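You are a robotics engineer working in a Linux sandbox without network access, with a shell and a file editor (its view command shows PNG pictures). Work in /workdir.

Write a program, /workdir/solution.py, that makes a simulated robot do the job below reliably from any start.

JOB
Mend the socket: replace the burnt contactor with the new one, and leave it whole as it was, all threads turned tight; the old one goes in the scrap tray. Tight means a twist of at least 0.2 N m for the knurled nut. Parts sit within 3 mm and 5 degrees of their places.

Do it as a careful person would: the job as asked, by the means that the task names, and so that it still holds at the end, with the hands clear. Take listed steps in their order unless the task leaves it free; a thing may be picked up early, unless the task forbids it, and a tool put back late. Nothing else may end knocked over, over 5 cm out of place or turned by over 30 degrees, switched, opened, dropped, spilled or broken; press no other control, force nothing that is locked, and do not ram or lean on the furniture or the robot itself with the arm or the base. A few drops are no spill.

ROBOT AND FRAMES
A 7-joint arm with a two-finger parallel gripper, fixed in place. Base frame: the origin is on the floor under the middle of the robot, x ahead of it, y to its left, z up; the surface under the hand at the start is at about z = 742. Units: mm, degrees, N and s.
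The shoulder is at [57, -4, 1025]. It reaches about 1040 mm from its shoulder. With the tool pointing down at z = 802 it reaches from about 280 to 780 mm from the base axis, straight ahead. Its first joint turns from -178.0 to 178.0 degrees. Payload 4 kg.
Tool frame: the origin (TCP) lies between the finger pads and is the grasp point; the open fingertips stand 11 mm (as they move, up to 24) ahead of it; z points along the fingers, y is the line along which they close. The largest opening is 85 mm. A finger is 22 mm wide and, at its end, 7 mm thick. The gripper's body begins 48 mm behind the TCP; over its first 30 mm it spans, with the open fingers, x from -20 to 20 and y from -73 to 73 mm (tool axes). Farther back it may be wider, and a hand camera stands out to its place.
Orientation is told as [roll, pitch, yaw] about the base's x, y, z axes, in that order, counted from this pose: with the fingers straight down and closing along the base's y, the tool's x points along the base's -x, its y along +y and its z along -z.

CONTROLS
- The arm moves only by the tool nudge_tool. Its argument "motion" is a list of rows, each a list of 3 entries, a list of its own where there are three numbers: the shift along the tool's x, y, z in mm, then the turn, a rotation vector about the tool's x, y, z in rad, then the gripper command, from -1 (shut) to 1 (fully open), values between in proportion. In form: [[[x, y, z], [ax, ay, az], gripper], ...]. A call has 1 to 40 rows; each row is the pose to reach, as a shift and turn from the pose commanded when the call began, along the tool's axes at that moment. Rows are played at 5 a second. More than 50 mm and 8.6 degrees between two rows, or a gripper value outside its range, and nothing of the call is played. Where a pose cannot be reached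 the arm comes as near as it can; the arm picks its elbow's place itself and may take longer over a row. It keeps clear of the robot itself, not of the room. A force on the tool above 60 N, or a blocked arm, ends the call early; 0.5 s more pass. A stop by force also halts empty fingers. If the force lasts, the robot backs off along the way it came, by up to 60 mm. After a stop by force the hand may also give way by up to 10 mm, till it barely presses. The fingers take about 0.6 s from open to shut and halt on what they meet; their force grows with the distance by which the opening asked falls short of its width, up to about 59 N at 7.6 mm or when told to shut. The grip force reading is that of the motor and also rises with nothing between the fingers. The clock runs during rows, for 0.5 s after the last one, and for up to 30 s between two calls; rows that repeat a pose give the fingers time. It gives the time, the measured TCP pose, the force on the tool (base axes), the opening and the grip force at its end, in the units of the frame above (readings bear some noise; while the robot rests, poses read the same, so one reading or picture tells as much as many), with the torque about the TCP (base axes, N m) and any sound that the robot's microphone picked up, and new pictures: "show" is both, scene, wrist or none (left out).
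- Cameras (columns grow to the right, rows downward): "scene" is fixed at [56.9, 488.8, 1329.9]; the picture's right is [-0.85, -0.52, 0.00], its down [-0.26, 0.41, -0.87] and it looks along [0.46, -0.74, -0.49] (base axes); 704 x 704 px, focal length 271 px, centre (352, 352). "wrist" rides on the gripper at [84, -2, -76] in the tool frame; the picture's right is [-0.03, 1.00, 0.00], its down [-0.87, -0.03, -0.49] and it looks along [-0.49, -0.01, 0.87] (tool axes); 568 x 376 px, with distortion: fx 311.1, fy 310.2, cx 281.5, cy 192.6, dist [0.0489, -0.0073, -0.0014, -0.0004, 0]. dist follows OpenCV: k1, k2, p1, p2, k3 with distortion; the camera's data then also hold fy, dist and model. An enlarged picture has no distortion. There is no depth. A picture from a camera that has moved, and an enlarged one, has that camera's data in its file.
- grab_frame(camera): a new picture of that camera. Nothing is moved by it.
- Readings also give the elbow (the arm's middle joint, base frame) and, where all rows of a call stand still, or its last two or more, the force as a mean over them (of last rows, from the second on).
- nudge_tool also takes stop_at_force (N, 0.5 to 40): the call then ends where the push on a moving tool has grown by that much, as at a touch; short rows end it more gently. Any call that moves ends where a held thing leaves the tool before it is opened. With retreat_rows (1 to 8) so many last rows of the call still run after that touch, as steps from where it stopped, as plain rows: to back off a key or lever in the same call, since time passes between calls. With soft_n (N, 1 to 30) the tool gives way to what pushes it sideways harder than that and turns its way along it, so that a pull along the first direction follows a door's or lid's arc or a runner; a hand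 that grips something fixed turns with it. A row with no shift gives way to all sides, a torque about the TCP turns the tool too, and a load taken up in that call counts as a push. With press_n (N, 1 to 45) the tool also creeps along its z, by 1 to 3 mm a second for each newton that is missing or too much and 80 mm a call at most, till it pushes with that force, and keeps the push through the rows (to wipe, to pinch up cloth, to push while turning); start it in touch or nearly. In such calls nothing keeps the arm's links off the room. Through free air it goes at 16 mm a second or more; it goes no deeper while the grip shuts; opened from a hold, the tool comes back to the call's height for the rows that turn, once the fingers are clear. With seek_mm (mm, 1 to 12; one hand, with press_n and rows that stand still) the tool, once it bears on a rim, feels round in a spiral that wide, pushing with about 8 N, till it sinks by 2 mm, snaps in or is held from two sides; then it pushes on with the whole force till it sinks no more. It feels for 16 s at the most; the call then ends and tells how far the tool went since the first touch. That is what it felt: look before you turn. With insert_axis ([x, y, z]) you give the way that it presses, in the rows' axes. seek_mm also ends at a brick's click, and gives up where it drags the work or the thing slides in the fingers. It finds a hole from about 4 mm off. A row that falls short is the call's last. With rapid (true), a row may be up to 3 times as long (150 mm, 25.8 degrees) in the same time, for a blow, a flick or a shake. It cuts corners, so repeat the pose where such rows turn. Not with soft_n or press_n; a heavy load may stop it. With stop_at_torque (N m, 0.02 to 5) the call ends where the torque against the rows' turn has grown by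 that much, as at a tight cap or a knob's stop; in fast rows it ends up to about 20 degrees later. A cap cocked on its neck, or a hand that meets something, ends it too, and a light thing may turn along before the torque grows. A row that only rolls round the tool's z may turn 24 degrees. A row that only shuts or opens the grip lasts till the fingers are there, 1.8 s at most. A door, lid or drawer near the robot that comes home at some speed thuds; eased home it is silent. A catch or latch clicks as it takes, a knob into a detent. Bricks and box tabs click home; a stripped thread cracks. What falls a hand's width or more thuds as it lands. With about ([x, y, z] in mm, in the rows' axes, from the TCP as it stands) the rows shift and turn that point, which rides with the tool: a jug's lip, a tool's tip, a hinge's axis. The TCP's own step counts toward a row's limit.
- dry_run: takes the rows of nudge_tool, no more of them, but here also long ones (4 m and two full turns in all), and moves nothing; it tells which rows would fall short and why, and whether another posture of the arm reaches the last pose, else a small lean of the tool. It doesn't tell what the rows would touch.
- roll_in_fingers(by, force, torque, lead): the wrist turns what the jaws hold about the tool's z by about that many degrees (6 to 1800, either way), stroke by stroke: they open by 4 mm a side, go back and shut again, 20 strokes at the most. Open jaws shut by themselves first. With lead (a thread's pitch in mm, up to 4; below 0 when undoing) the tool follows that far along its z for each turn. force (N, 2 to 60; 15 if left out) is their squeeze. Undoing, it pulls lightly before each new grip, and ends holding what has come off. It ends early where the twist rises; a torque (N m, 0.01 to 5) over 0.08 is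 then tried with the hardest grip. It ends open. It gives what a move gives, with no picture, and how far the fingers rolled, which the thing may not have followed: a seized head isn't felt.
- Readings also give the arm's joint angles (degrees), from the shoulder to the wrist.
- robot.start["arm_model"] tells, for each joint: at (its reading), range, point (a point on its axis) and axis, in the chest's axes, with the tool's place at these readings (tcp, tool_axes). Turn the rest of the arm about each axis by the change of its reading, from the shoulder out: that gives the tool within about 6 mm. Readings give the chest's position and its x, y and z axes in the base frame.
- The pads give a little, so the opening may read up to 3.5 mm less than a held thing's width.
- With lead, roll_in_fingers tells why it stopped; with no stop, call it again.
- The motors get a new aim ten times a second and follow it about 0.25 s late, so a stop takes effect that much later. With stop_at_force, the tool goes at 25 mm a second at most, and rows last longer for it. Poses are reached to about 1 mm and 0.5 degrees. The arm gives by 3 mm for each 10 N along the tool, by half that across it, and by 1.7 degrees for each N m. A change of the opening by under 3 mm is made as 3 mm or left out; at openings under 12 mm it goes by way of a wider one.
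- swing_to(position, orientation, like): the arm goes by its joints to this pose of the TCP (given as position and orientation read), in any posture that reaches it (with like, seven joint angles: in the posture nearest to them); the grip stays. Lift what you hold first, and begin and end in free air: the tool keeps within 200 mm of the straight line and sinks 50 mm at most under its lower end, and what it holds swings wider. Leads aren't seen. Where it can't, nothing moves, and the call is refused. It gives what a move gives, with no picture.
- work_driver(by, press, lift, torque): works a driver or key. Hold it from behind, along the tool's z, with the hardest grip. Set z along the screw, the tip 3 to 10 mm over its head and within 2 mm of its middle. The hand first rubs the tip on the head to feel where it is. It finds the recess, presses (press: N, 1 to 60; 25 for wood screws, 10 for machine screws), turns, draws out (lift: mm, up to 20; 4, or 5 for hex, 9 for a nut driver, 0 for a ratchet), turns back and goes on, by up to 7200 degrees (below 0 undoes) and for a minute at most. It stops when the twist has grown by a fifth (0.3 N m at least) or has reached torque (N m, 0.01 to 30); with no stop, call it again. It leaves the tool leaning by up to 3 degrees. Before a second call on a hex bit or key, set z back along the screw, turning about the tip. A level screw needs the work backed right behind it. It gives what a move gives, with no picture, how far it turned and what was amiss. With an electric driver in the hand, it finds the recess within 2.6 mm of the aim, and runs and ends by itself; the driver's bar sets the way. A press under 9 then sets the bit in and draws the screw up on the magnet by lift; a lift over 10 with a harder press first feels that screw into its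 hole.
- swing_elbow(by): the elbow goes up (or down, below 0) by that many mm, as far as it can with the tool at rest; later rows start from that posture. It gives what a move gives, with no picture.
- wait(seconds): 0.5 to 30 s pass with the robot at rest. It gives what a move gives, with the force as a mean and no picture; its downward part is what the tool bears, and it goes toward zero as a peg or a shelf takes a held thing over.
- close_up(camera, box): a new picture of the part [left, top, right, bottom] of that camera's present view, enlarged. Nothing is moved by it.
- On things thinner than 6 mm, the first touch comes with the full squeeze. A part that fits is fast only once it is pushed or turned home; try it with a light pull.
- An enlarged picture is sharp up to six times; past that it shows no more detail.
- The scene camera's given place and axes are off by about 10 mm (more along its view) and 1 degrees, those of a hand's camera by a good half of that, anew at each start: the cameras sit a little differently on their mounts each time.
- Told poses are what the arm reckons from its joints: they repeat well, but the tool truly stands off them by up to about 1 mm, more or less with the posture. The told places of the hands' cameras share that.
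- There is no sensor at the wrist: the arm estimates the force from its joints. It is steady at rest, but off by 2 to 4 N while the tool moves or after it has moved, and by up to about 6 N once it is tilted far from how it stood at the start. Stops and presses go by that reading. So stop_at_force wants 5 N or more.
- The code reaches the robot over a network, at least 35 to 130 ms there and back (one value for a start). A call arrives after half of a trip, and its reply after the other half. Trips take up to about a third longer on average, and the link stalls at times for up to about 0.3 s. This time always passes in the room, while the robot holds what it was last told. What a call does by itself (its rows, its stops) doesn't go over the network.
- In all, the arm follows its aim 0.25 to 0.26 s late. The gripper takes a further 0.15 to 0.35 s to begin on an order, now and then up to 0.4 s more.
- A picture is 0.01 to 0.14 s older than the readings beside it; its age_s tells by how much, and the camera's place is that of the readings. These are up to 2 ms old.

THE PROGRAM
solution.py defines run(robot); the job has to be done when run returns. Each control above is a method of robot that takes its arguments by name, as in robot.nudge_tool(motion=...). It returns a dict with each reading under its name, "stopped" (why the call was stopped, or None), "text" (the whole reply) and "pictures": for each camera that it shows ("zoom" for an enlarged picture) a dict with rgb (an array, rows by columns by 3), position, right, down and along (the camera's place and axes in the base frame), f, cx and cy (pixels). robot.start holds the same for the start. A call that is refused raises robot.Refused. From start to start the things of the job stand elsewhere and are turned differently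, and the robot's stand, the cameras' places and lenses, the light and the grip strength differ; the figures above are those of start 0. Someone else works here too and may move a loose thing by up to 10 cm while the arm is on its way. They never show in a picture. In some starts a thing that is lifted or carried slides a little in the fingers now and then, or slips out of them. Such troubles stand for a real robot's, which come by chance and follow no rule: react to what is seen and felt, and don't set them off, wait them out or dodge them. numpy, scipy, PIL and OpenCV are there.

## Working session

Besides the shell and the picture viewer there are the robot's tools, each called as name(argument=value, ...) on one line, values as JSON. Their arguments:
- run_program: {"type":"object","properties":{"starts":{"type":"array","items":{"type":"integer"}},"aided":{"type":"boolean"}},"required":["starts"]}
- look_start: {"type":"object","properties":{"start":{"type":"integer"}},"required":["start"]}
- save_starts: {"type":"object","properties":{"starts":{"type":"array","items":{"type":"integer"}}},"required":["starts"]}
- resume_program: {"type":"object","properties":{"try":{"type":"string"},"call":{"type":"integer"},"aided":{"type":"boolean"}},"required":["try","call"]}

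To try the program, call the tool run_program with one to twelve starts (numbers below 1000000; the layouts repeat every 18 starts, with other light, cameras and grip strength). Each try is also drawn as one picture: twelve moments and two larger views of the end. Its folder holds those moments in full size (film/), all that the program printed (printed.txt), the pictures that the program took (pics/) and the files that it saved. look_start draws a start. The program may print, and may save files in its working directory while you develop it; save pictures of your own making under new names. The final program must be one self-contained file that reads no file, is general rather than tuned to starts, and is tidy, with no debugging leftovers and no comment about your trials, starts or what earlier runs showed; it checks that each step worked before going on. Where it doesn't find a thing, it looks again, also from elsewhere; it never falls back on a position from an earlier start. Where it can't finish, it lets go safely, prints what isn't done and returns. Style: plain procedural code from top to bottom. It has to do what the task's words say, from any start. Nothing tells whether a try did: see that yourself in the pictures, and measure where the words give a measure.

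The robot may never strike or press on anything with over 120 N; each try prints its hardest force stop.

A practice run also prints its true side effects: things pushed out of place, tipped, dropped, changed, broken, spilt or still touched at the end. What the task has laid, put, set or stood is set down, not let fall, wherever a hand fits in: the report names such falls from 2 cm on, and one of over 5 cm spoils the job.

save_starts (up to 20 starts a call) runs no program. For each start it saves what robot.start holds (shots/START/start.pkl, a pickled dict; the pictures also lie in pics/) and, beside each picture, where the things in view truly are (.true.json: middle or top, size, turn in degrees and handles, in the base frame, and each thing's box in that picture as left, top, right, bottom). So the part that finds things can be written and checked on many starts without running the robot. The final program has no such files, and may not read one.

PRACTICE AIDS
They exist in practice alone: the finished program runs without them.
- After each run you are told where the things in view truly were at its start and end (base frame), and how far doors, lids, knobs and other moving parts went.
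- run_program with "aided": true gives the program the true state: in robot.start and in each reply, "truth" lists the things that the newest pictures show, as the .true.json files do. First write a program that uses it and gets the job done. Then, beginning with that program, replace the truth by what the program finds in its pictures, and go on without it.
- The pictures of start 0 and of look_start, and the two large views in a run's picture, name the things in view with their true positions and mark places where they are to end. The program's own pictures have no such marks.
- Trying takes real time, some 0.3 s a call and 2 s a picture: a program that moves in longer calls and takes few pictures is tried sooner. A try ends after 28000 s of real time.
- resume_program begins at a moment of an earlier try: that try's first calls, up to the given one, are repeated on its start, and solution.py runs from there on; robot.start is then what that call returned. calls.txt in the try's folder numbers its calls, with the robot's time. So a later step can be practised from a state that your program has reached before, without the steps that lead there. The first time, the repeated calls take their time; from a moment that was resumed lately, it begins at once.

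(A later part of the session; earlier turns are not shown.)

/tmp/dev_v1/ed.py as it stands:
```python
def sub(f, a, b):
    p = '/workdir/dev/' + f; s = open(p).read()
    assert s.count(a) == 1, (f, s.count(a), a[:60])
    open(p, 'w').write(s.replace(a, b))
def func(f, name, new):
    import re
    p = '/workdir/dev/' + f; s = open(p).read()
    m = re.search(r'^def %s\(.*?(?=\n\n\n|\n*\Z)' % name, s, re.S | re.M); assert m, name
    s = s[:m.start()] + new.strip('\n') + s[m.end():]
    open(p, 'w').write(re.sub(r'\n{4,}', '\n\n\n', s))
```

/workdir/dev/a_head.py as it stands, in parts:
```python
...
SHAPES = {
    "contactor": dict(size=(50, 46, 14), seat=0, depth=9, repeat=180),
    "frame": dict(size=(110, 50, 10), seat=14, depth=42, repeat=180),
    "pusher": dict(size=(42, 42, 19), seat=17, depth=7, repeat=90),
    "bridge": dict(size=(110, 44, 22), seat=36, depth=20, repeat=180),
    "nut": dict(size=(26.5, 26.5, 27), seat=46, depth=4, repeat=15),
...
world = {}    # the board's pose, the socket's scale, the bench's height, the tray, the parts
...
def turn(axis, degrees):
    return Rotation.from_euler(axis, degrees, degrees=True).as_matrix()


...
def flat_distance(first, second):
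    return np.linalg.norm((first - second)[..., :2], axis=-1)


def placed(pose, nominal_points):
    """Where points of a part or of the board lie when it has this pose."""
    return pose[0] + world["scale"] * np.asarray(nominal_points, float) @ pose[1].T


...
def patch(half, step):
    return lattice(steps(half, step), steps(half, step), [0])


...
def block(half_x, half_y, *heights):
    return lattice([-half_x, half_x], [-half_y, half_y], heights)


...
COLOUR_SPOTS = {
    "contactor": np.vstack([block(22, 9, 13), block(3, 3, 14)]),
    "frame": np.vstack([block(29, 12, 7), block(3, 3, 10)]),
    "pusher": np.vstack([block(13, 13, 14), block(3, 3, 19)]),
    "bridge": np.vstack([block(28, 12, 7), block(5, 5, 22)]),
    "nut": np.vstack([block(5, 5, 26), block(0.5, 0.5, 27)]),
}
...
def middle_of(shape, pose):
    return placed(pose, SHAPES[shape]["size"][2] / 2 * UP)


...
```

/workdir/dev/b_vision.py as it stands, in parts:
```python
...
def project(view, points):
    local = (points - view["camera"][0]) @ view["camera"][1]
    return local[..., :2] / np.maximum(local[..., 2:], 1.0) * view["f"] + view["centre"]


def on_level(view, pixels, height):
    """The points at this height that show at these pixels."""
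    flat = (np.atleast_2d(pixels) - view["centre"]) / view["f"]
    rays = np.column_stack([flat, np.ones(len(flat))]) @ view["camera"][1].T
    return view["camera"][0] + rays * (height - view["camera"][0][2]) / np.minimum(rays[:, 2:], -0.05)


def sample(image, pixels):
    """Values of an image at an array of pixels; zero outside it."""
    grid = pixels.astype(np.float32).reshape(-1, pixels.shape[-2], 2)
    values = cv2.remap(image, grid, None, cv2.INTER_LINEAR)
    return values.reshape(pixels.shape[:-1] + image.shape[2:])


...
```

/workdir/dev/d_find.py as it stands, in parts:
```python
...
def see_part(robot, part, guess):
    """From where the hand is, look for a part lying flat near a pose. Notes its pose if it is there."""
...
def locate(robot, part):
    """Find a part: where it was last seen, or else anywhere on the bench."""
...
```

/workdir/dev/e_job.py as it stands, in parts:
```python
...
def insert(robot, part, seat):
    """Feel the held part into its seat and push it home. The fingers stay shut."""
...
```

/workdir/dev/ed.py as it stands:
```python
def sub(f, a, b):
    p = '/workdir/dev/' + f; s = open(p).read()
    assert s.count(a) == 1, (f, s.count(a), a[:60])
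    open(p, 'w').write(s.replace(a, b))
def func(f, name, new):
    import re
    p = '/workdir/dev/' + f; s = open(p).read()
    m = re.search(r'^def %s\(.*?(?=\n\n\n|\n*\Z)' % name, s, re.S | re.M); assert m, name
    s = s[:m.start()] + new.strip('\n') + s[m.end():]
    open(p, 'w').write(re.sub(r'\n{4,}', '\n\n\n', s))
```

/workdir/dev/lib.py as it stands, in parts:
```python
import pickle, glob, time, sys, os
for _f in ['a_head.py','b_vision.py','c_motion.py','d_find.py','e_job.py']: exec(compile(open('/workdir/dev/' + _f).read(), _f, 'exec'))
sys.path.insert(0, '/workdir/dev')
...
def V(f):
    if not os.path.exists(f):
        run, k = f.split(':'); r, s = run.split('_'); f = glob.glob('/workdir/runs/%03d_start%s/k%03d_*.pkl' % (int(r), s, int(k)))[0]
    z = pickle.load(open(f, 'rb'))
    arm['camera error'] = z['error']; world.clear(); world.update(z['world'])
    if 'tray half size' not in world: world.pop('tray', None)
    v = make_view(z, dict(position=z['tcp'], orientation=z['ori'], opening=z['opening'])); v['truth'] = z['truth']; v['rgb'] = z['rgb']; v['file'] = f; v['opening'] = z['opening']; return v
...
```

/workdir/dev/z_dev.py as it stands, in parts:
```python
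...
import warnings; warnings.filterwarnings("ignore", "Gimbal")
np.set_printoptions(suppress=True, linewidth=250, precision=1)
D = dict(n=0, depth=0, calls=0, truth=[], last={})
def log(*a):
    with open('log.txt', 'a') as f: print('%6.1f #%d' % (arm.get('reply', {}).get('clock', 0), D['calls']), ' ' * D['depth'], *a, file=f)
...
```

run_program(starts=[0,2,3,5,6,7,9,13], aided=true)

```text
start 0: the program ran to its end; ended at 1585 s after 809 calls; force stops 0; side effects: none; picture: runs/015_start0/film.png
truly, at the start (base frame, mm): contactor middle [503.0, -26.0, 755.0], turned 178.0 degrees; guide frame middle [603.0, 170.0, 786.0], turned -95.0 degrees; pusher block middle [603.0, 170.0, 794.0], turned -95.0 degrees; finned bridge middle [603.0, 170.0, 816.0], turned -95.0 degrees; knurled nut middle [607.0, 216.0, 829.0], turned -95.0 degrees; knurled nut middle [599.0, 125.0, 830.0], turned 46.0 degrees; burnt contactor middle [603.0, 170.0, 773.0], turned -95.0 degrees; scrap top [663.0, -83.0, 746.0], turned -86.0 degrees; scrap tray middle [663.0, -83.0, 756.0], turned -86.0 degrees
truly, at the end (base frame, mm): contactor middle [603.0, 170.0, 773.0], turned -95.0 degrees; guide frame middle [603.0, 170.0, 786.0], turned -96.0 degrees; pusher block middle [603.0, 171.0, 794.0], turned -96.0 degrees; finned bridge middle [604.0, 170.0, 815.0], turned -95.0 degrees; knurled nut middle [607.0, 216.0, 829.0], turned 78.0 degrees; knurled nut middle [599.0, 125.0, 829.0], turned 4.0 degrees; burnt contactor middle [664.0, -83.0, 753.0], turned -173.0 degrees; scrap top [664.0, -82.0, 746.0], turned -86.0 degrees; scrap tray middle [664.0, -82.0, 756.0], turned -86.0 degrees; leaflet middle [885.0, 84.0, 882.0], turned -94.0 degrees
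solution.py:1596: UserWarning: Gimbal lock detected. Setting third angle to zero since it is not possible to uniquely determine all angles.
  state = ' '.join('%s=%s' % (key, fmt(part[0][key])) for key in (['hold'] if part[0]['hold'] else ['pose', 'height'] if part[0]['shape'] == 'nut' else ['pose'])) if part else ''

start 2: the program ran to its end; ended at 985 s after 523 calls; force stops 0; side effects: none; picture: runs/015_start2/film.png
truly, at the start (base frame, mm): contactor middle [546.0, 34.0, 754.0], turned -38.0 degrees; guide frame middle [572.0, 313.0, 783.0], turned -83.0 degrees; pusher block middle [572.0, 313.0, 791.0], turned -83.0 degrees; finned bridge middle [572.0, 313.0, 812.0], turned -83.0 degrees; knurled nut middle [567.0, 357.0, 825.0], turned -83.0 degrees; knurled nut middle [577.0, 268.0, 826.0], turned 81.0 degrees; burnt contactor middle [572.0, 313.0, 771.0], turned -83.0 degrees; scrap top [688.0, 89.0, 744.0], turned -75.0 degrees
truly, at the end (base frame, mm): contactor middle [573.0, 313.0, 771.0], turned -83.0 degrees; guide frame middle [512.0, 299.0, 768.0], turned -89.0 degrees; pusher block middle [305.0, 287.0, 750.0], turned -84.0 degrees; finned bridge middle [354.0, 480.0, 752.0], turned -84.0 degrees; knurled nut middle [380.0, 366.0, 754.0], turned 90.0 degrees; knurled nut middle [396.0, 226.0, 754.0], turned 0.0 degrees; burnt contactor middle [689.0, 89.0, 751.0], turned 23.0 degrees; scrap top [688.0, 89.0, 744.0], turned -75.0 degrees; scrap tray middle [688.0, 89.0, 754.0], turned -75.0 degrees; leaflet middle [895.0, 301.0, 863.0], turned -88.0 degrees
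Stopped: the guide frame could not be taken. Not done: refit the guide frame; refit the pusher block; refit the bridge; start the left nut; start the right nut; run the right nut down; run the left nut down; tighten the nuts.

start 3: the program ran to its end; ended at 989 s after 542 calls; force stops 0; side effects: none; picture: runs/015_start3/film.png
truly, at the start (base frame, mm): contactor middle [511.0, 208.0, 749.0], turned -80.0 degrees; guide frame middle [671.0, 256.0, 782.0], turned -95.0 degrees; pusher block middle [671.0, 256.0, 789.0], turned -95.0 degrees; finned bridge middle [671.0, 256.0, 808.0], turned -95.0 degrees; knurled nut middle [674.0, 297.0, 822.0], turned 7.0 degrees; knurled nut middle [667.0, 214.0, 820.0], turned -95.0 degrees; burnt contactor middle [671.0, 256.0, 770.0], turned -95.0 degrees; scrap top [732.0, 18.0, 746.0], turned -104.0 degrees
truly, at the end (base frame, mm): contactor middle [512.0, 207.0, 749.0], turned -79.0 degrees; guide frame middle [401.0, 384.0, 747.0], turned -95.0 degrees; pusher block middle [398.0, 184.0, 751.0], turned -95.0 degrees; finned bridge middle [509.0, 432.0, 753.0], turned -95.0 degrees; knurled nut middle [517.0, 323.0, 755.0], turned -21.0 degrees; knurled nut middle [415.0, 284.0, 755.0], turned 119.0 degrees; burnt contactor middle [520.0, 142.0, 749.0], turned 83.0 degrees; scrap top [732.0, 18.0, 746.0], turned -104.0 degrees; scrap tray middle [732.0, 18.0, 757.0], turned -104.0 degrees
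solution.py:1596: UserWarning: Gimbal lock detected. Setting third angle to zero since it is not possible to uniquely determine all angles.
  state = ' '.join('%s=%s' % (key, fmt(part[0][key])) for key in (['hold'] if part[0]['hold'] else ['pose', 'height'] if part[0]['shape'] == 'nut' else ['pose'])) if part else ''
Stopped: the burnt contactor could not be taken. Not done: put the burnt contactor in the scrap tray; fit the new contactor; refit the guide frame; refit the pusher block; refit the bridge; start the left nut; start the right nut; run the right nut down; run the left nut down; tighten the nuts.

start 5: the program ran to its end; ended at 1309 s after 739 calls; force stops 0; side effects: none; picture: runs/015_start5/film.png
truly, at the start (base frame, mm): contactor middle [584.0, -58.0, 755.0], turned 139.0 degrees; guide frame middle [600.0, 205.0, 781.0], turned -95.0 degrees; finned bridge middle [600.0, 205.0, 808.0], turned -95.0 degrees; knurled nut middle [604.0, 245.0, 821.0], turned -35.0 degrees; knurled nut middle [596.0, 164.0, 820.0], turned -95.0 degrees; burnt contactor middle [600.0, 205.0, 770.0], turned -95.0 degrees; scrap top [696.0, -46.0, 747.0], turned -96.0 degrees; scrap tray middle [696.0, -46.0, 757.0], turned -96.0 degrees
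truly, at the end (base frame, mm): contactor middle [600.0, 205.0, 770.0], turned 85.0 degrees; guide frame middle [600.0, 205.0, 781.0], turned -95.0 degrees; pusher block middle [599.0, 205.0, 788.0], turned -95.0 degrees; finned bridge middle [601.0, 205.0, 808.0], turned -95.0 degrees; knurled nut middle [604.0, 245.0, 820.0], turned -81.0 degrees; knurled nut middle [596.0, 164.0, 820.0], turned -145.0 degrees; burnt contactor middle [696.0, -46.0, 753.0], turned -19.0 degrees; scrap top [696.0, -46.0, 747.0], turned -96.0 degrees; scrap tray middle [696.0, -46.0, 757.0], turned -96.0 degrees; leaflet middle [894.0, 90.0, 866.0], turned -90.0 degrees
solution.py:1596: UserWarning: Gimbal lock detected. Setting third angle to zero since it is not possible to uniquely determine all angles.
  state = ' '.join('%s=%s' % (key, fmt(part[0][key])) for key in (['hold'] if part[0]['hold'] else ['pose', 'height'] if part[0]['shape'] == 'nut' else ['pose'])) if part else ''

start 6: the program ran to its end; ended at 1644 s after 835 calls; force stops 0; side effects: none; picture: runs/015_start6/film.png
truly, at the start (base frame, mm): contactor middle [523.0, 94.0, 761.0], turned 9.0 degrees; guide frame middle [550.0, 339.0, 787.0], turned -84.0 degrees; finned bridge middle [550.0, 339.0, 814.0], turned -84.0 degrees; knurled nut middle [546.0, 380.0, 826.0], turned -84.0 degrees; knurled nut middle [555.0, 298.0, 826.0], turned 108.0 degrees; scrap top [666.0, 124.0, 752.0], turned -100.0 degrees
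truly, at the end (base frame, mm): guide frame middle [551.0, 339.0, 787.0], turned -84.0 degrees; finned bridge middle [550.0, 340.0, 814.0], turned -84.0 degrees; knurled nut middle [546.0, 380.0, 826.0], turned 55.0 degrees; knurled nut middle [555.0, 298.0, 826.0], turned 61.0 degrees; burnt contactor middle [667.0, 124.0, 759.0], turned -10.0 degrees; scrap top [666.0, 124.0, 752.0], turned -100.0 degrees; scrap tray middle [666.0, 124.0, 763.0], turned -100.0 degrees; leaflet middle [843.0, 275.0, 871.0], turned -88.0 degrees
solution.py:1596: UserWarning: Gimbal lock detected. Setting third angle to zero since it is not possible to uniquely determine all angles.
  state = ' '.join('%s=%s' % (key, fmt(part[0][key])) for key in (['hold'] if part[0]['hold'] else ['pose', 'height'] if part[0]['shape'] == 'nut' else ['pose'])) if part else ''

start 7: the program ran to its end; ended at 1226 s after 679 calls; force stops 0; side effects: none; picture: runs/015_start7/film.png
truly, at the start (base frame, mm): contactor middle [470.0, 194.0, 740.0], turned 125.0 degrees; guide frame middle [580.0, 334.0, 776.0], turned -92.0 degrees; pusher block middle [580.0, 334.0, 784.0], turned -92.0 degrees; finned bridge middle [580.0, 334.0, 805.0], turned -92.0 degrees; knurled nut middle [582.0, 379.0, 819.0], turned -80.0 degrees; knurled nut middle [579.0, 288.0, 818.0], turned -92.0 degrees; burnt contactor middle [580.0, 334.0, 763.0], turned -92.0 degrees; scrap top [667.0, 80.0, 736.0], turned -108.0 degrees
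truly, at the end (base frame, mm): guide frame middle [580.0, 334.0, 776.0], turned -92.0 degrees; finned bridge middle [581.0, 333.0, 805.0], turned -92.0 degrees; knurled nut middle [582.0, 379.0, 818.0], turned 164.0 degrees; knurled nut middle [579.0, 288.0, 818.0], turned 59.0 degrees; burnt contactor middle [669.0, 79.0, 744.0], turned 162.0 degrees; scrap top [667.0, 80.0, 736.0], turned -108.0 degrees; leaflet middle [868.0, 320.0, 871.0], turned -88.0 degrees; scrap tray middle [667.0, 80.0, 747.0], turned -108.0 degrees

start 9: the program ran to its end; ended at 519 s after 275 calls; force stops 0; side effects: none; picture: runs/015_start9/film.png
truly, at the start (base frame, mm): contactor middle [672.0, -65.0, 756.0], turned -146.0 degrees; guide frame middle [670.0, 176.0, 784.0], turned -88.0 degrees; pusher block middle [670.0, 176.0, 792.0], turned -88.0 degrees; finned bridge middle [670.0, 176.0, 812.0], turned -88.0 degrees; knurled nut middle [668.0, 219.0, 826.0], turned 41.0 degrees; knurled nut middle [671.0, 133.0, 826.0], turned -124.0 degrees; burnt contactor middle [670.0, 176.0, 772.0], turned -88.0 degrees; scrap top [768.0, -65.0, 747.0], turned -95.0 degrees
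truly, at the end (base frame, mm): contactor middle [672.0, -65.0, 756.0], turned -146.0 degrees; guide frame middle [506.0, 16.0, 748.0], turned -88.0 degrees; pusher block middle [401.0, 167.0, 753.0], turned -88.0 degrees; finned bridge middle [476.0, 340.0, 754.0], turned -88.0 degrees; knurled nut middle [492.0, 229.0, 757.0], turned -96.0 degrees; knurled nut middle [500.0, 118.0, 757.0], turned 107.0 degrees; burnt contactor middle [768.0, -63.0, 754.0], turned -21.0 degrees; scrap top [768.0, -65.0, 747.0], turned -95.0 degrees; scrap tray middle [768.0, -65.0, 757.0], turned -95.0 degrees; leaflet middle [978.0, 253.0, 875.0], turned -86.0 degrees
Stopped: the burnt contactor lies where the fingers cannot get at it. Not done: put the burnt contactor in the scrap tray; fit the new contactor; refit the guide frame; refit the pusher block; refit the bridge; start the left nut; start the right nut; run the right nut down; run the left nut down; tighten the nuts.

start 13: the program ran to its end; ended at 1382 s after 750 calls; force stops 0; side effects: none; picture: runs/015_start13/film.png
truly, at the start (base frame, mm): contactor middle [96.0, -425.0, 749.0], turned 132.0 degrees; guide frame middle [348.0, -537.0, 783.0], turned -179.0 degrees; pusher block middle [348.0, -537.0, 791.0], turned -179.0 degrees; finned bridge middle [348.0, -537.0, 813.0], turned -179.0 degrees; knurled nut middle [394.0, -536.0, 826.0], turned -97.0 degrees; knurled nut middle [302.0, -538.0, 828.0], turned 3.0 degrees; burnt contactor middle [348.0, -537.0, 770.0], turned -179.0 degrees; scrap top [124.0, -648.0, 742.0], turned -160.0 degrees
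truly, at the end (base frame, mm): contactor middle [348.0, -536.0, 770.0], turned -178.0 degrees; guide frame middle [347.0, -536.0, 783.0], turned -179.0 degrees; pusher block middle [347.0, -536.0, 791.0], turned -179.0 degrees; finned bridge middle [348.0, -536.0, 813.0], turned -179.0 degrees; knurled nut middle [394.0, -536.0, 826.0], turned -66.0 degrees; knurled nut middle [302.0, -538.0, 826.0], turned -174.0 degrees; burnt contactor middle [86.0, -664.0, 750.0], turned 107.0 degrees; scrap top [85.0, -663.0, 742.0], turned -164.0 degrees; scrap tray middle [85.0, -663.0, 753.0], turned -164.0 degrees; leaflet middle [428.0, -829.0, 877.0], turned 174.0 degrees
solution.py:1596: UserWarning: Gimbal lock detected. Setting third angle to zero since it is not possible to uniquely determine all angles.
  state = ' '.join('%s=%s' % (key, fmt(part[0][key])) for key in (['hold'] if part[0]['hold'] else ['pose', 'height'] if part[0]['shape'] == 'nut' else ['pose'])) if part else ''
```

```bash
cd /workdir; sed -i 's/^np.set_printoptions(suppress=True, linewidth=250, precision=1)/import warnings; warnings.filterwarnings("ignore", "Gimbal")\n&/' dev/z_dev.py; cat > dev/S <<'EOF'
#!/usr/bin/env python3
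"""S run [starts] : one-line event summary per try"""
import sys, re, glob
import numpy as np
for d in sorted(glob.glob('/workdir/runs/%03d_start*' % int(sys.argv[1])), key=lambda d: int(d.split('start')[1])):
    if len(sys.argv) > 2 and d.split('start')[1] not in sys.argv[2:]: continue
    out = []; held = ''; tries = 0
    for l in open(d + '/log.txt'):
        m = re.match(r' *([\d.]+) #\d+ +(.*)', l)
        if not m: continue
        t, x = '%.0f' % float(m[1]), m[2]
        m = re.match(r'> (pick|undo_nut) +(\w+)', x)
        if m: held = m[2]
        if x.startswith('> insert'): tries = 0
        if x.startswith('< see_hold'): tries += 1
        if x.startswith('< insert') and tries > 1: out.append('%s:ins-%s-x%d' % (t, held, tries))
        if x.startswith('CHAOS'): out.append('| %s:%s-%s' % (t, x.split()[1], held))
        elif 'left the tool' in x and 'stopped in' in x: out.append('| %s:SLIP-%s' % (t, held))
        elif x.startswith('< any_pose'):
            m = re.search(r'T?\[([^\]]*)\]>, ([\d.]+)', x)
            if m:
                a = np.radians([float(v) for v in m[1].split()]); le = np.degrees(np.arccos(np.cos(a[0]) * np.cos(a[1])))
                out.append('%.0f°q%s' % (180 - le if m[0][0] == 'T' else le, m[2][1:] if m[2][0] == '0' else '1'))
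            else: out.append('none')
        elif x.startswith('< sightings'): out.append('S%d' % x.split('pose=')[0].count('['))
        elif re.match(r'< (take|see_hold|see_part|set_down|tray_in_place|see_tray|sits_home) False', x): out.append('%s:!%s' % (t, x.split()[1]))
        elif x.startswith('< plan_grasp  pose'): out.append(t + ':!plan')
        elif 'Traceback' in x: out.append('CRASH')
        elif 'blocked' in x or 'fell short' in x or 'above 60' in x: out.append(t + ':BLOCK')
    print(d.split('start')[1], ':', ' '.join(out)[:700], open(d + '/printed.txt').read().split('Stopped')[-1][:70] if 'Stopped' in open(d + '/printed.txt').read() else 'OK')
EOF
chmod +x dev/S; dev/S 15
```

```text
0 : S3 0°q.92 | 344:toss-finned S2 180°q.93 | 418:drop-finned 425:!take 180°q.91 23°q.14 S2 180°q.91 | 560:SLIP-finned 565:!take 180°q.97 40°q.27 S2 1°q.92 | 797:toss-burnt S3 0°q.82 | 887:toss-burnt S3 180°q.59 0°q.95 | 1081:drop-finned 1088:!take | 1096:SLIP-finned 1102:!take | 1113:toss-finned S3 0°q.97 | 1174:drop-finned 1180:!take OK
2 : S2 0°q.98 | 187:toss-left S3 87°q.37 94°q.34 162°q.44 S3 87°q.33 85°q.45 84°q.44 S2 179°q.74 | 400:drop-left S3 90°q.84 | 454:drop-left S2 90°q.79 | 823:drop-guide S2 0°q.98 871:!take 881:!take 892:!take 902:!take 912:!take 922:!take 932:!take 942:!take 952:!take 963:!take 973:!take 983:!take : the guide frame could not be taken. Not done: refit the guide frame;
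3 : S1 0°q.88 | 366:drop-guide S3 0°q.95 | 445:SLIP-burnt S3 168°q.99 | 488:drop-burnt 496:!take 180°q.98 90°q.76 180°q.93 | 625:drop-burnt S2 180°q.95 | 670:drop-burnt S3 180°q.91 90°q.69 180°q.98 180°q.96 180°q.98 180°q.98 180°q.92 | 980:drop-burnt 988:!take : the burnt contactor could not be taken. Not done: put the burnt cont
5 : S1 0°q.96 | 171:drop-left S3 180°q.86 | 222:drop-left 229:!take 179°q.81 90°q.83 | 609:toss-new S3 12°q.97 774:ins-guide-x6 | 792:drop-pusher S3 179°q.94 1°q.87 905:ins-pusher-x3 | 990:drop-right 997:!take OK
6 : S3 0°q.91 | 208:drop-left 214:!set_down S3 3°q.83 | 455:toss-pusher S3 1°q.88 | 506:drop-pusher S2 180°q.87 91°q.70 | 757:toss-guide S3 0°q.96 | 821:drop-guide S3 0°q.86 887:ins-guide-x2 | 967:drop-left S3 72°q.30 98°q.38 80°q.40 S3 64°q.28 91°q.79 90°q.83 | 1177:drop-left S2 67°q.83 | 1239:drop-left 1246:!set_down S1 1°q.86 OK
7 : S1 0°q.97 | 441:drop-burnt S3 0°q.98 | 523:drop-new S2 0°q.98 | 561:drop-new 568:!take 654:ins-guide-x6 | 672:toss-pusher S3 179°q.90 732:!set_down | 732:drop-pusher S3 1°q.91 OK
9 : S2 0°q.97 | 402:drop-guide 408:!set_down S1 0°q.93 | 483:drop-burnt 486:!set_down S3 101°q.56 514:!plan : the burnt contactor lies where the fingers cannot get at it. Not don
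13 : S2 5°q.96 | 177:toss-left S3 178°q.77 90°q.79 | 290:drop-left S3 178°q.75 90°q.80 | 601:toss-guide S2 0°q.99 | 652:drop-guide S2 14°q.95 699:!take 86°q.36 S2 0°q.97 | 757:drop-guide 765:!take | 806:drop-burnt S3 0°q.97 5°q.80 970:ins-guide-x3 | 985:drop-pusher 991:!take OK
```

```bash
cd /workdir; c() { sed -E 's/ J3,7 \[[-0-9,]+\]//; s/ Mz [-0-9.]+//; s/#[0-9]+ //; s/\. nudge//' | cut -c1-175; }; dev/L 15_2 858 872 | c; echo; dev/L 15_3 690 790 'plan_grasp|see_hold|TOUCH|set_down|PIC.*burnt' | c; echo;  dev/L 15_7 595 655 'see_hold|TOUCH|PIC.*guide' | c
```

```text
862.6  9 [512.6,266.1,851.6] [-0.1,-0.2,-88.7] F [1.6,3.1,-1.6] op 64.0 0.0
865.0  1 [513.1,265.8,839.7] [-0.1,-0.2,-88.5] F [0.2,1.3,-1.5] op 64.0 0.0
865.7  11 {'at_force': 9} [513.1,265.9,792.0] [0.1,-0.2,-88.5] F [0.0,0.9,0.2] op 64.0 0.0 stopped in row 11: TOUCH
868.6  1 [513.4,266.1,794.5] [0.0,-0.1,-88.5] F [0.6,2.0,0.4] op 64.0 0.0
869.4  6 [513.5,265.8,849.5] [0.0,-0.2,-88.5] F [1.4,1.1,-1.4] op 64.0 0.0
871.1 < take False pose=<[512.8 298.9 762.5] [-0.1 0.1 91.3]>
871.1 > locate guide frame
871.1 < plan_grasp cost 65 sq True op 64 <[513.5 265.6 784.9] T[0.1 -0.1 -88.7]> pose=<[512.8 298.9 762.5] [-0.1 0.1 91.3]>
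871.1  1 [513.2,266.2,840.1] [-0.1,-0.2,-88.5] F [1.0,0.7,-2.7] op 64.0 0.0

697.9 < plan_grasp cost 1217 sq False op 56 <[469.1 264.1 769. ] T[0.3 -30. -52. ]> pose=<[476. 255.4 756.5] T[0.2 0 -51.9]>
709.5 PIC k070_see_hold ('contactor',[512,207,749],742,-79,0) ('burnt contactor',[476,255,749],742,128,180)
709.5 < see_hold True hold=<[-3.2 0.3 16.4] [0.2 30.1 0.1]>
719.5 PIC k071_see_hold ('burnt contactor',[519,122,803],779,-16,90)
719.5 < see_hold True hold=<[-3.3 0.1 16.4] [0.4 30.1 0.1]>
721.8  7 {'at_force': 6} [517.4,102.8,777.2] [0.0,59.9,-95.4] F [1.4,-0.1,0.7] op 44.0 54.6 stopped in row 7: TOUCH
726.7 < set_down True pose=<[519. 114.7 766.9] [-94.9 -90. 0 ]>
733.5 PIC k072_views_round ('burnt contactor',[519,122,766],742,85,90)
746.2 < plan_grasp cost 221 sq False op 56 <[517.3 103.2 778.1] T[0.1 60. -95.2]> pose=<[519.7 129. 767. ] [42.5 90. -52.8]>
758.7 PIC k075_see_hold ('burnt contactor',[519,122,766],742,-94,90)
758.7 < see_hold True hold=<[-1.4 -0.2 25.9] T[-0.6 48.9 -0.9]>
766.2 PIC k076_see_hold ('burnt contactor',[520,127,806],781,84,109)
766.2 < see_hold True hold=<[-1.3 -0.2 26. ] T[-0.5 48.9 -0.9]>
768.6  7 {'at_force': 6} [519.4,112.6,785.3] [-0.5,41.0,-95.2] F [1.3,-0.2,1.2] op 44.0 57.3 stopped in row 7: TOUCH
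773.6 < set_down True pose=<[520.1 128.1 766.9] [94.7 90. 0 ]>

598.4 PIC k056_see_hold
598.4 < see_hold True hold=<[-0.3 0.1 22.3] T[-0.2 0.1 0 ]>
606.7 PIC k057_see_hold ('guide frame',[581,334,832],827,-92,0)
606.7 < see_hold True hold=<[0. -0.1 22.6] T[-0.4 0 0. ]>
610.2  18 {'at_force': 7} [581.8,333.4,822.5] [-0.2,-0.1,-91.7] F [-1.8,-1.2,-0.5] op 52.7 31.1 stopped in row 7: TOUCH
614.9 PIC k058_see_hold
614.9 < see_hold True hold=<[0. -0.2 22.6] T[-0.4 0 0. ]>
618.3  18 {'at_force': 7} [581.8,333.8,822.4] [-0.2,-0.1,-91.7] F [-2.0,-0.2,2.1] op 52.7 31.9 stopped in row 7: TOUCH
622.9 PIC k059_see_hold ('guide frame',[581,332,832],827,-92,0)
622.9 < see_hold True hold=<[-0.1 -0.1 22.6] T[-0.4 0 0. ]>
626.3  18 {'at_force': 7} [581.8,333.0,822.1] [-0.2,0.0,-91.7] F [0.9,-1.8,0.9] op 52.7 31.0 stopped in row 7: TOUCH
630.9 PIC k060_see_hold ('guide frame',[581,335,833],828,-92,0)
630.9 < see_hold True hold=<[0. -0.2 22.5] T[-0.4 0 0 ]>
634.2  18 {'at_force': 7} [581.7,333.9,822.3] [-0.2,0.0,-91.7] F [0.8,2.9,0.4] op 52.7 30.8 stopped in row 7: TOUCH
638.9 PIC k061_see_hold ('guide frame',[582,334,832],827,-92,0)
638.9 < see_hold True hold=<[0.2 0 22.5] T[-0.4 0 0 ]>
639.8  10 {'at_force': 6} [583.2,333.4,837.0] [-0.2,0.0,-91.7] F [-0.8,-0.6,1.7] op 52.7 30.5 stopped in row 8: TOUCH
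644.1 PIC k062_see_hold ('guide frame',[580,334,833],827,-92,0)
644.1 < see_hold True hold=<[-0.3 -0.3 22.1] T[-0.3 0 0 ]>
647.6  18 {'at_force': 7} [580.4,333.5,821.6] [-0.2,-0.1,-91.7] F [0.5,-2.4,-1.6] op 52.7 31.0 stopped in row 7: TOUCH
```

```bash
cd /workdir; cat > dev/C <<'EOF'
#!/bin/bash
/workdir/dev/L "$@" | sed -E 's/ J3,7 \[[-0-9,]+\]//; s/ Mz [-0-9.]+//; s/#[0-9]+ //; s/\. nudge//; s/stopped in //; s/\{.at_force.: /{/' | cut -c1-165
EOF
chmod +x dev/C; dev/C 15_7 647 656 '\{' ; dev/C 15_5 715 776 '\{.*TOUCH|PIC.*guide'; echo;  dev/C 15_13 940 972 '\{'; echo; dev/C 15_3 800 836 'plan_grasp|see_hold|TOUCH|PIC.*burnt| 1 ' | tail -9
```

```text
647.6  18 {7} [580.4,333.5,821.6] [-0.2,-0.1,-91.7] F [0.5,-2.4,-1.6] op 52.7 31.0 row 7: TOUCH
649.5  16 {20} [581.4,333.9,792.2] [-0.1,-0.1,-91.8] F [-0.4,-5.3,11.9] op 52.7 31.4
729.8 PIC k071_see_hold ('guide frame',[600,205,834],829,-95,0)
733.3  16 {7} [600.7,205.5,826.2] [0.1,0.1,-95.1] F [0.5,0.1,1.2] op 47.3 50.6 row 6: TOUCH
737.8 PIC k072_see_hold ('guide frame',[600,205,833],829,-95,0)
741.3  16 {7} [601.0,205.2,826.1] [0.1,0.1,-95.1] F [0.5,0.7,1.0] op 47.3 50.2 row 6: TOUCH
745.9 PIC k073_see_hold ('guide frame',[600,204,834],829,-95,0)
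749.4  16 {7} [600.9,204.4,826.5] [0.1,0.1,-95.1] F [0.7,1.7,1.3] op 47.3 50.4 row 7: TOUCH
754.0 PIC k074_see_hold ('guide frame',[600,206,833],828,-95,0)
754.9  10 {6} [601.1,207.0,839.9] [0.1,0.1,-95.1] F [1.0,0.5,2.1] op 47.3 50.3 row 9: TOUCH
759.1 PIC k075_see_hold ('guide frame',[601,205,834],829,-95,0)
760.0  10 {6} [601.1,205.6,839.0] [0.1,0.1,-95.1] F [0.0,0.3,0.4] op 47.3 50.5 row 9: TOUCH
768.0  16 {7} [599.7,205.5,825.9] [0.1,0.1,-95.1] F [1.4,0.4,0.2] op 47.3 50.4 row 6: TOUCH

945.0  10 {6} [348.2,-537.1,839.9] [-0.1,0.1,-178.8] F [-0.3,0.3,-0.2] op 53.9 73.7
947.6  18 {7} [348.6,-537.4,829.2] [-0.1,0.0,-178.8] F [-0.2,-0.1,-0.8] op 53.9 73.6 row 8: TOUCH
953.6  10 {6} [348.4,-537.0,840.4] [-0.1,0.1,-178.8] F [-0.1,0.7,0.0] op 53.9 73.9
956.2  18 {7} [348.5,-537.4,829.4] [-0.1,0.0,-178.8] F [-0.9,1.2,-0.8] op 53.9 74.1 row 8: TOUCH
962.2  10 {6} [347.5,-537.1,840.2] [-0.1,0.1,-178.8] F [-0.3,0.5,1.9] op 53.9 73.5
964.8  18 {7} [347.6,-537.5,799.3] [0.0,0.1,-178.9] F [-1.7,1.7,4.8] op 53.9 73.9

810.0  1 [518.7,112.1,822.1] [-1.4,39.9,-95.7] F [0.2,1.2,0.0] op 44.0 55.9
810.7 PIC k081_see_hold ('burnt contactor',[519,126,806],780,82,110)
810.7 < see_hold True hold=<[-10.4 0.4 16.5] [-1. 50.3 -1.8]>
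810.7  1 [518.9,112.4,814.2] [-1.5,39.9,-95.7] F [1.5,0.7,-1.3] op 44.0 55.3
813.1  7 {6} [518.8,112.7,784.0] [-1.5,39.9,-95.7] F [1.3,-1.3,2.7] op 44.0 56.1 row 7: TOUCH
815.0  1 [518.8,112.7,784.0] [-1.5,39.9,-95.7] F [1.5,-1.4,2.4] op 54.1 0.0
822.2  1 [534.2,129.1,928.1] [0.1,0.0,-165.2] F [-0.6,-0.2,0.7] op 54.1 0.0
823.0  1 [534.2,129.1,928.2] [0.1,0.0,-165.2] F [-0.6,-0.2,0.7] op 85.2 0.1
828.3  1 [518.5,105.2,927.8] [0.0,-0.2,74.7] F [-0.9,-0.1,0.0] op 85.2 0.0
```

```bash
cd /workdir; dev/C 15_9 483 520 'PIC|sightings|any_pose'; dev/C 15_2 187 360 'PIC.*(locate|nut)|sightings' ; dev/C 15_6 967 1100 'PIC.*(locate|nut)|sightings'
```

```text
483.0 PIC k042_tray_in_place ('burnt contactor',[768,-65,790],783,-20,0)
495.0 PIC k043_find_tray ('burnt contactor',[768,-63,754],747,-21,0)
495.9 PIC k044_locate
495.9 < sightings ([728.9 -54.7 771. ],[768.3 -61.7 754. ],[731.3 -28.9 770.6]) pose=None cpu 2
501.6 PIC k045_views_round
506.2 PIC k046_views_round
514.0 PIC k047_views_round
514.0 < any_pose (<[738.9 -67.5 749.4] [101.9 17.8 -91.5]>,0.56) pose=None cpu 3
202.7 PIC k015_look_over_mat ('finned bridge',[573,313,812],801,-83,0) ('knurled nut',[298,283,754],740,73,180)
204.5 PIC k016_locate
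204.5 < sightings ([558.3 326.8 825.8],[588.4 343.9 802.5],[602.3 264.3 776.8]) pose=None height=7.00 cpu 5
281.7 PIC k026_locate
281.7 < sightings ([496.9 395.4 778. ],[541.2 267.6 777.1],[559.6 309.7 836.4]) pose=None height=7.00 cpu 5
359.8 PIC k036_locate
359.8 < sightings ([298.8 282.7 754.9],[193.6 236. 754.5]) pose=None height=7.00 cpu 5
977.8 PIC k094_locate ('knurled nut',[417,427,761],746,-104,90)
977.8 < sightings ([540.2 330.9 835.4],[485.6 367.4 780.6],[483.2 418.1 781.6]) pose=None height=6.95 cpu 5
1058.1 PIC k104_locate
1058.1 < sightings ([538.1 299.7 826.3],[418.2 432.5 759.7],[572.8 302.5 804.4]) pose=None height=6.95 cpu 5
```

```bash
cd /workdir; ls runs/015_start6 | grep -E "k1(0[5-9]|1[0-5])" | tr '\n' ' '; python3 dev/lib.py 3 0.55 15_9:45 15_9:46 15_9:47 15_6:94 15_6:108 15_6:109
```

```text
k105_views_round.pkl k106_views_round.pkl k107_views_round.pkl k108_views_round.pkl k109_views_round.pkl k110_views_round.pkl k111_see_hold.pkl k112_see_hold.pkl k113_views_round.pkl k114_views_round.pkl k115_views_round.pkl 
```

View /tmp/m.png

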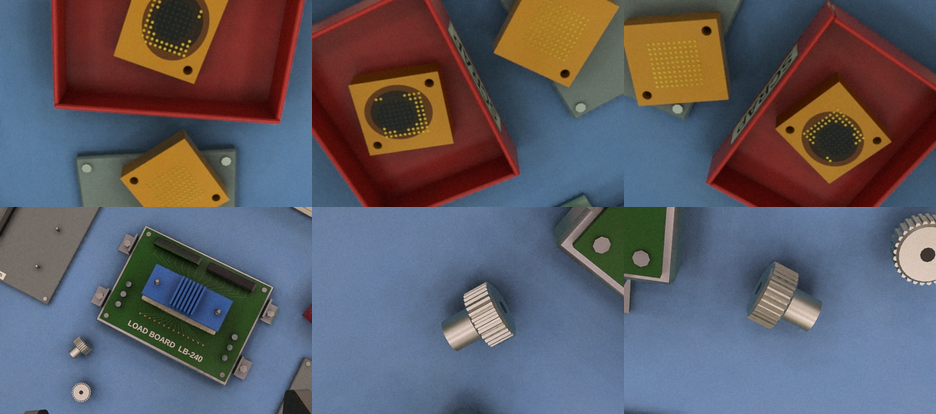

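```bash
cd /workdir/dev; cat > cases.py <<'EOF'
exec(open('/workdir/dev/lib.py').read().split("if __name__")[0])
import re, warnings; warnings.filterwarnings('ignore')
TN = {'left nut': 'knurled nut', 'right nut': 'knurled nut', 'new contactor': 'contactor'}
def cases(runs):
    for d in [d for r in runs for d in sorted(glob.glob('/workdir/runs/%03d_start*' % r))]:
        tag = '%d_%s' % (int(d.split('/')[-1][:3]), d.split('start')[1]); pics = []; name = None
        for l in open(d + '/log.txt'):
            m = re.search(r'> (?:locate|undo_nut|refit|scrap) +(\w+ \w+)', l)
            if m: name = m[1]
            m = re.search(r'PIC k(\d+)', l)
            if m: pics.append('%s:%d' % (tag, int(m[1])))
            if '< sightings' in l: yield 'survey', name, pics[-1:]
            if '< any_pose' in l: yield 'round', name, pics[-3:]
            if '< see_part' in l: yield 'part', name, pics[-1:]
            if '< see_hold' in l: yield 'hold', name, pics[-1:]
def truths(v, name): return [t for t in v['truth'] or [] if t['name'] == TN.get(name, name)]
def aim_point(views):
    A = sum(np.eye(3) - np.outer(d, d) for d in [ray(v) for v in views]); b = sum((np.eye(3) - np.outer(ray(v), ray(v))) @ v['camera'][0] for v in views)
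    return np.linalg.solve(A, b)
def ray(v):
    d = on_level(v, [284, 188], world['bench'])[0] - v['camera'][0]; return d / np.linalg.norm(d)
EOF
python3 - <<'EOF'
import sys; sys.path.insert(0, '/workdir/dev')
from ed import *
sub('a_head.py', 'np.vstack([block(5, 5, 26), block(0.5, 0.5, 27)])', 'np.vstack([block(4.5, 4.5, 22), block(0.5, 0.5, 27)])')
EOF
cat > t10.py <<'EOF'
exec(open('/workdir/dev/cases.py').read())
from collections import defaultdict
st = defaultdict(list)
for f in sorted(glob.glob('/workdir/runs/01[025]_start*/k*locate.pkl') + glob.glob('/workdir/runs/01[25]_start*/k*round.pkl') + glob.glob('/workdir/runs/01[025]_start*/k*see_part.pkl')):
    v = V(f)
    for t in v['truth']:
        sh = [s for s in SHAPES if s in t['name']]
        if 'tray' in t['name']: sp = np.array(t['centre']) + patch(10, 10)[:4]; key = 'tray'
        elif not sh: continue
        elif t['tilt'] < 10 or t['tilt'] > 170:
            R = turn('xz', [180 * (t['tilt'] > 90), t['yaw']]); sp = placed((np.array(t['centre']) - middle_of(sh[0], (0, R)), R), COLOUR_SPOTS[sh[0]])[:4]; key = sh[0]
        else: sp = np.array(t['centre']) + block(2, 2, 0); key = sh[0] + ' side'
        px = project(v, sp)
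        if sample(v['clear'], px).min() < 1 or flat_distance(sp[0], world['board'][0]) < 70 and key != 'nut': continue
        c = sample(v['image'], px).mean(0) + 1; st[key].append([c[0] / c[1], c[0] / c[2], c[1]])
for k, a in st.items(): print(k, len(a), *['%s %s' % (n, np.percentile(np.array(a)[:, i], [0, 3, 50, 97, 100])) for i, n in enumerate(['r/g', 'r/b', 'g'])])
EOF
python3 t10.py
```

```text
contactor 140 r/g [1.3  1.35 1.56 1.77 1.81] r/b [2.97 3.08 3.82 5.05 5.29] g [ 64.48  68.97 127.44 166.82 178.48]
tray 34 r/g [1.15 1.16 1.29 3.84 4.65] r/b [1.38 1.56 2.17 4.52 6.31] g [ 19.5   27.8   63.14 111.36 116.22]
frame 32 r/g [0.94 0.95 1.06 1.15 1.15] r/b [1.18 1.18 1.28 1.37 1.38] g [119.78 122.94 203.05 231.44 254.89]
pusher 37 r/g [0.96 0.96 1.   1.16 1.18] r/b [1.12 1.12 1.16 1.3  1.31] g [26.01 28.71 53.77 63.12 66.7 ]
bridge 41 r/g [0.56 0.57 0.62 0.67 0.71] r/b [0.35 0.36 0.43 0.47 0.48] g [ 47.26  54.28 102.28 123.3  129.88]
nut 147 r/g [0.92 0.96 1.05 1.11 1.12] r/b [1.04 1.1  1.2  1.34 1.38] g [ 82.39  96.53 169.85 231.99 255.15]
bridge side 5 r/g [0.48 0.48 0.54 0.57 0.57] r/b [0.27 0.28 0.34 0.35 0.35] g [ 52.5   52.94  86.44 117.48 119.58]
nut side 31 r/g [0.95 0.96 1.08 1.11 1.12] r/b [1.12 1.15 1.24 1.36 1.36] g [ 80.12  81.04 153.23 210.49 214.51]
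frame side 4 r/g [0.62 0.62 0.63 0.64 0.64] r/b [0.56 0.56 0.57 0.6  0.61] g [34.08 34.88 43.16 44.   44.05]
contactor side 6 r/g [1.56 1.56 1.59 1.59 1.59] r/b [3.94 3.94 4.15 4.6  4.6 ] g [ 74.82  75.05  92.25 125.88 126.65]
pusher side 3 r/g [1.07 1.07 1.11 1.13 1.13] r/b [1.11 1.12 1.19 1.23 1.23] g [36.72 37.09 42.83 43.09 43.1 ]
```

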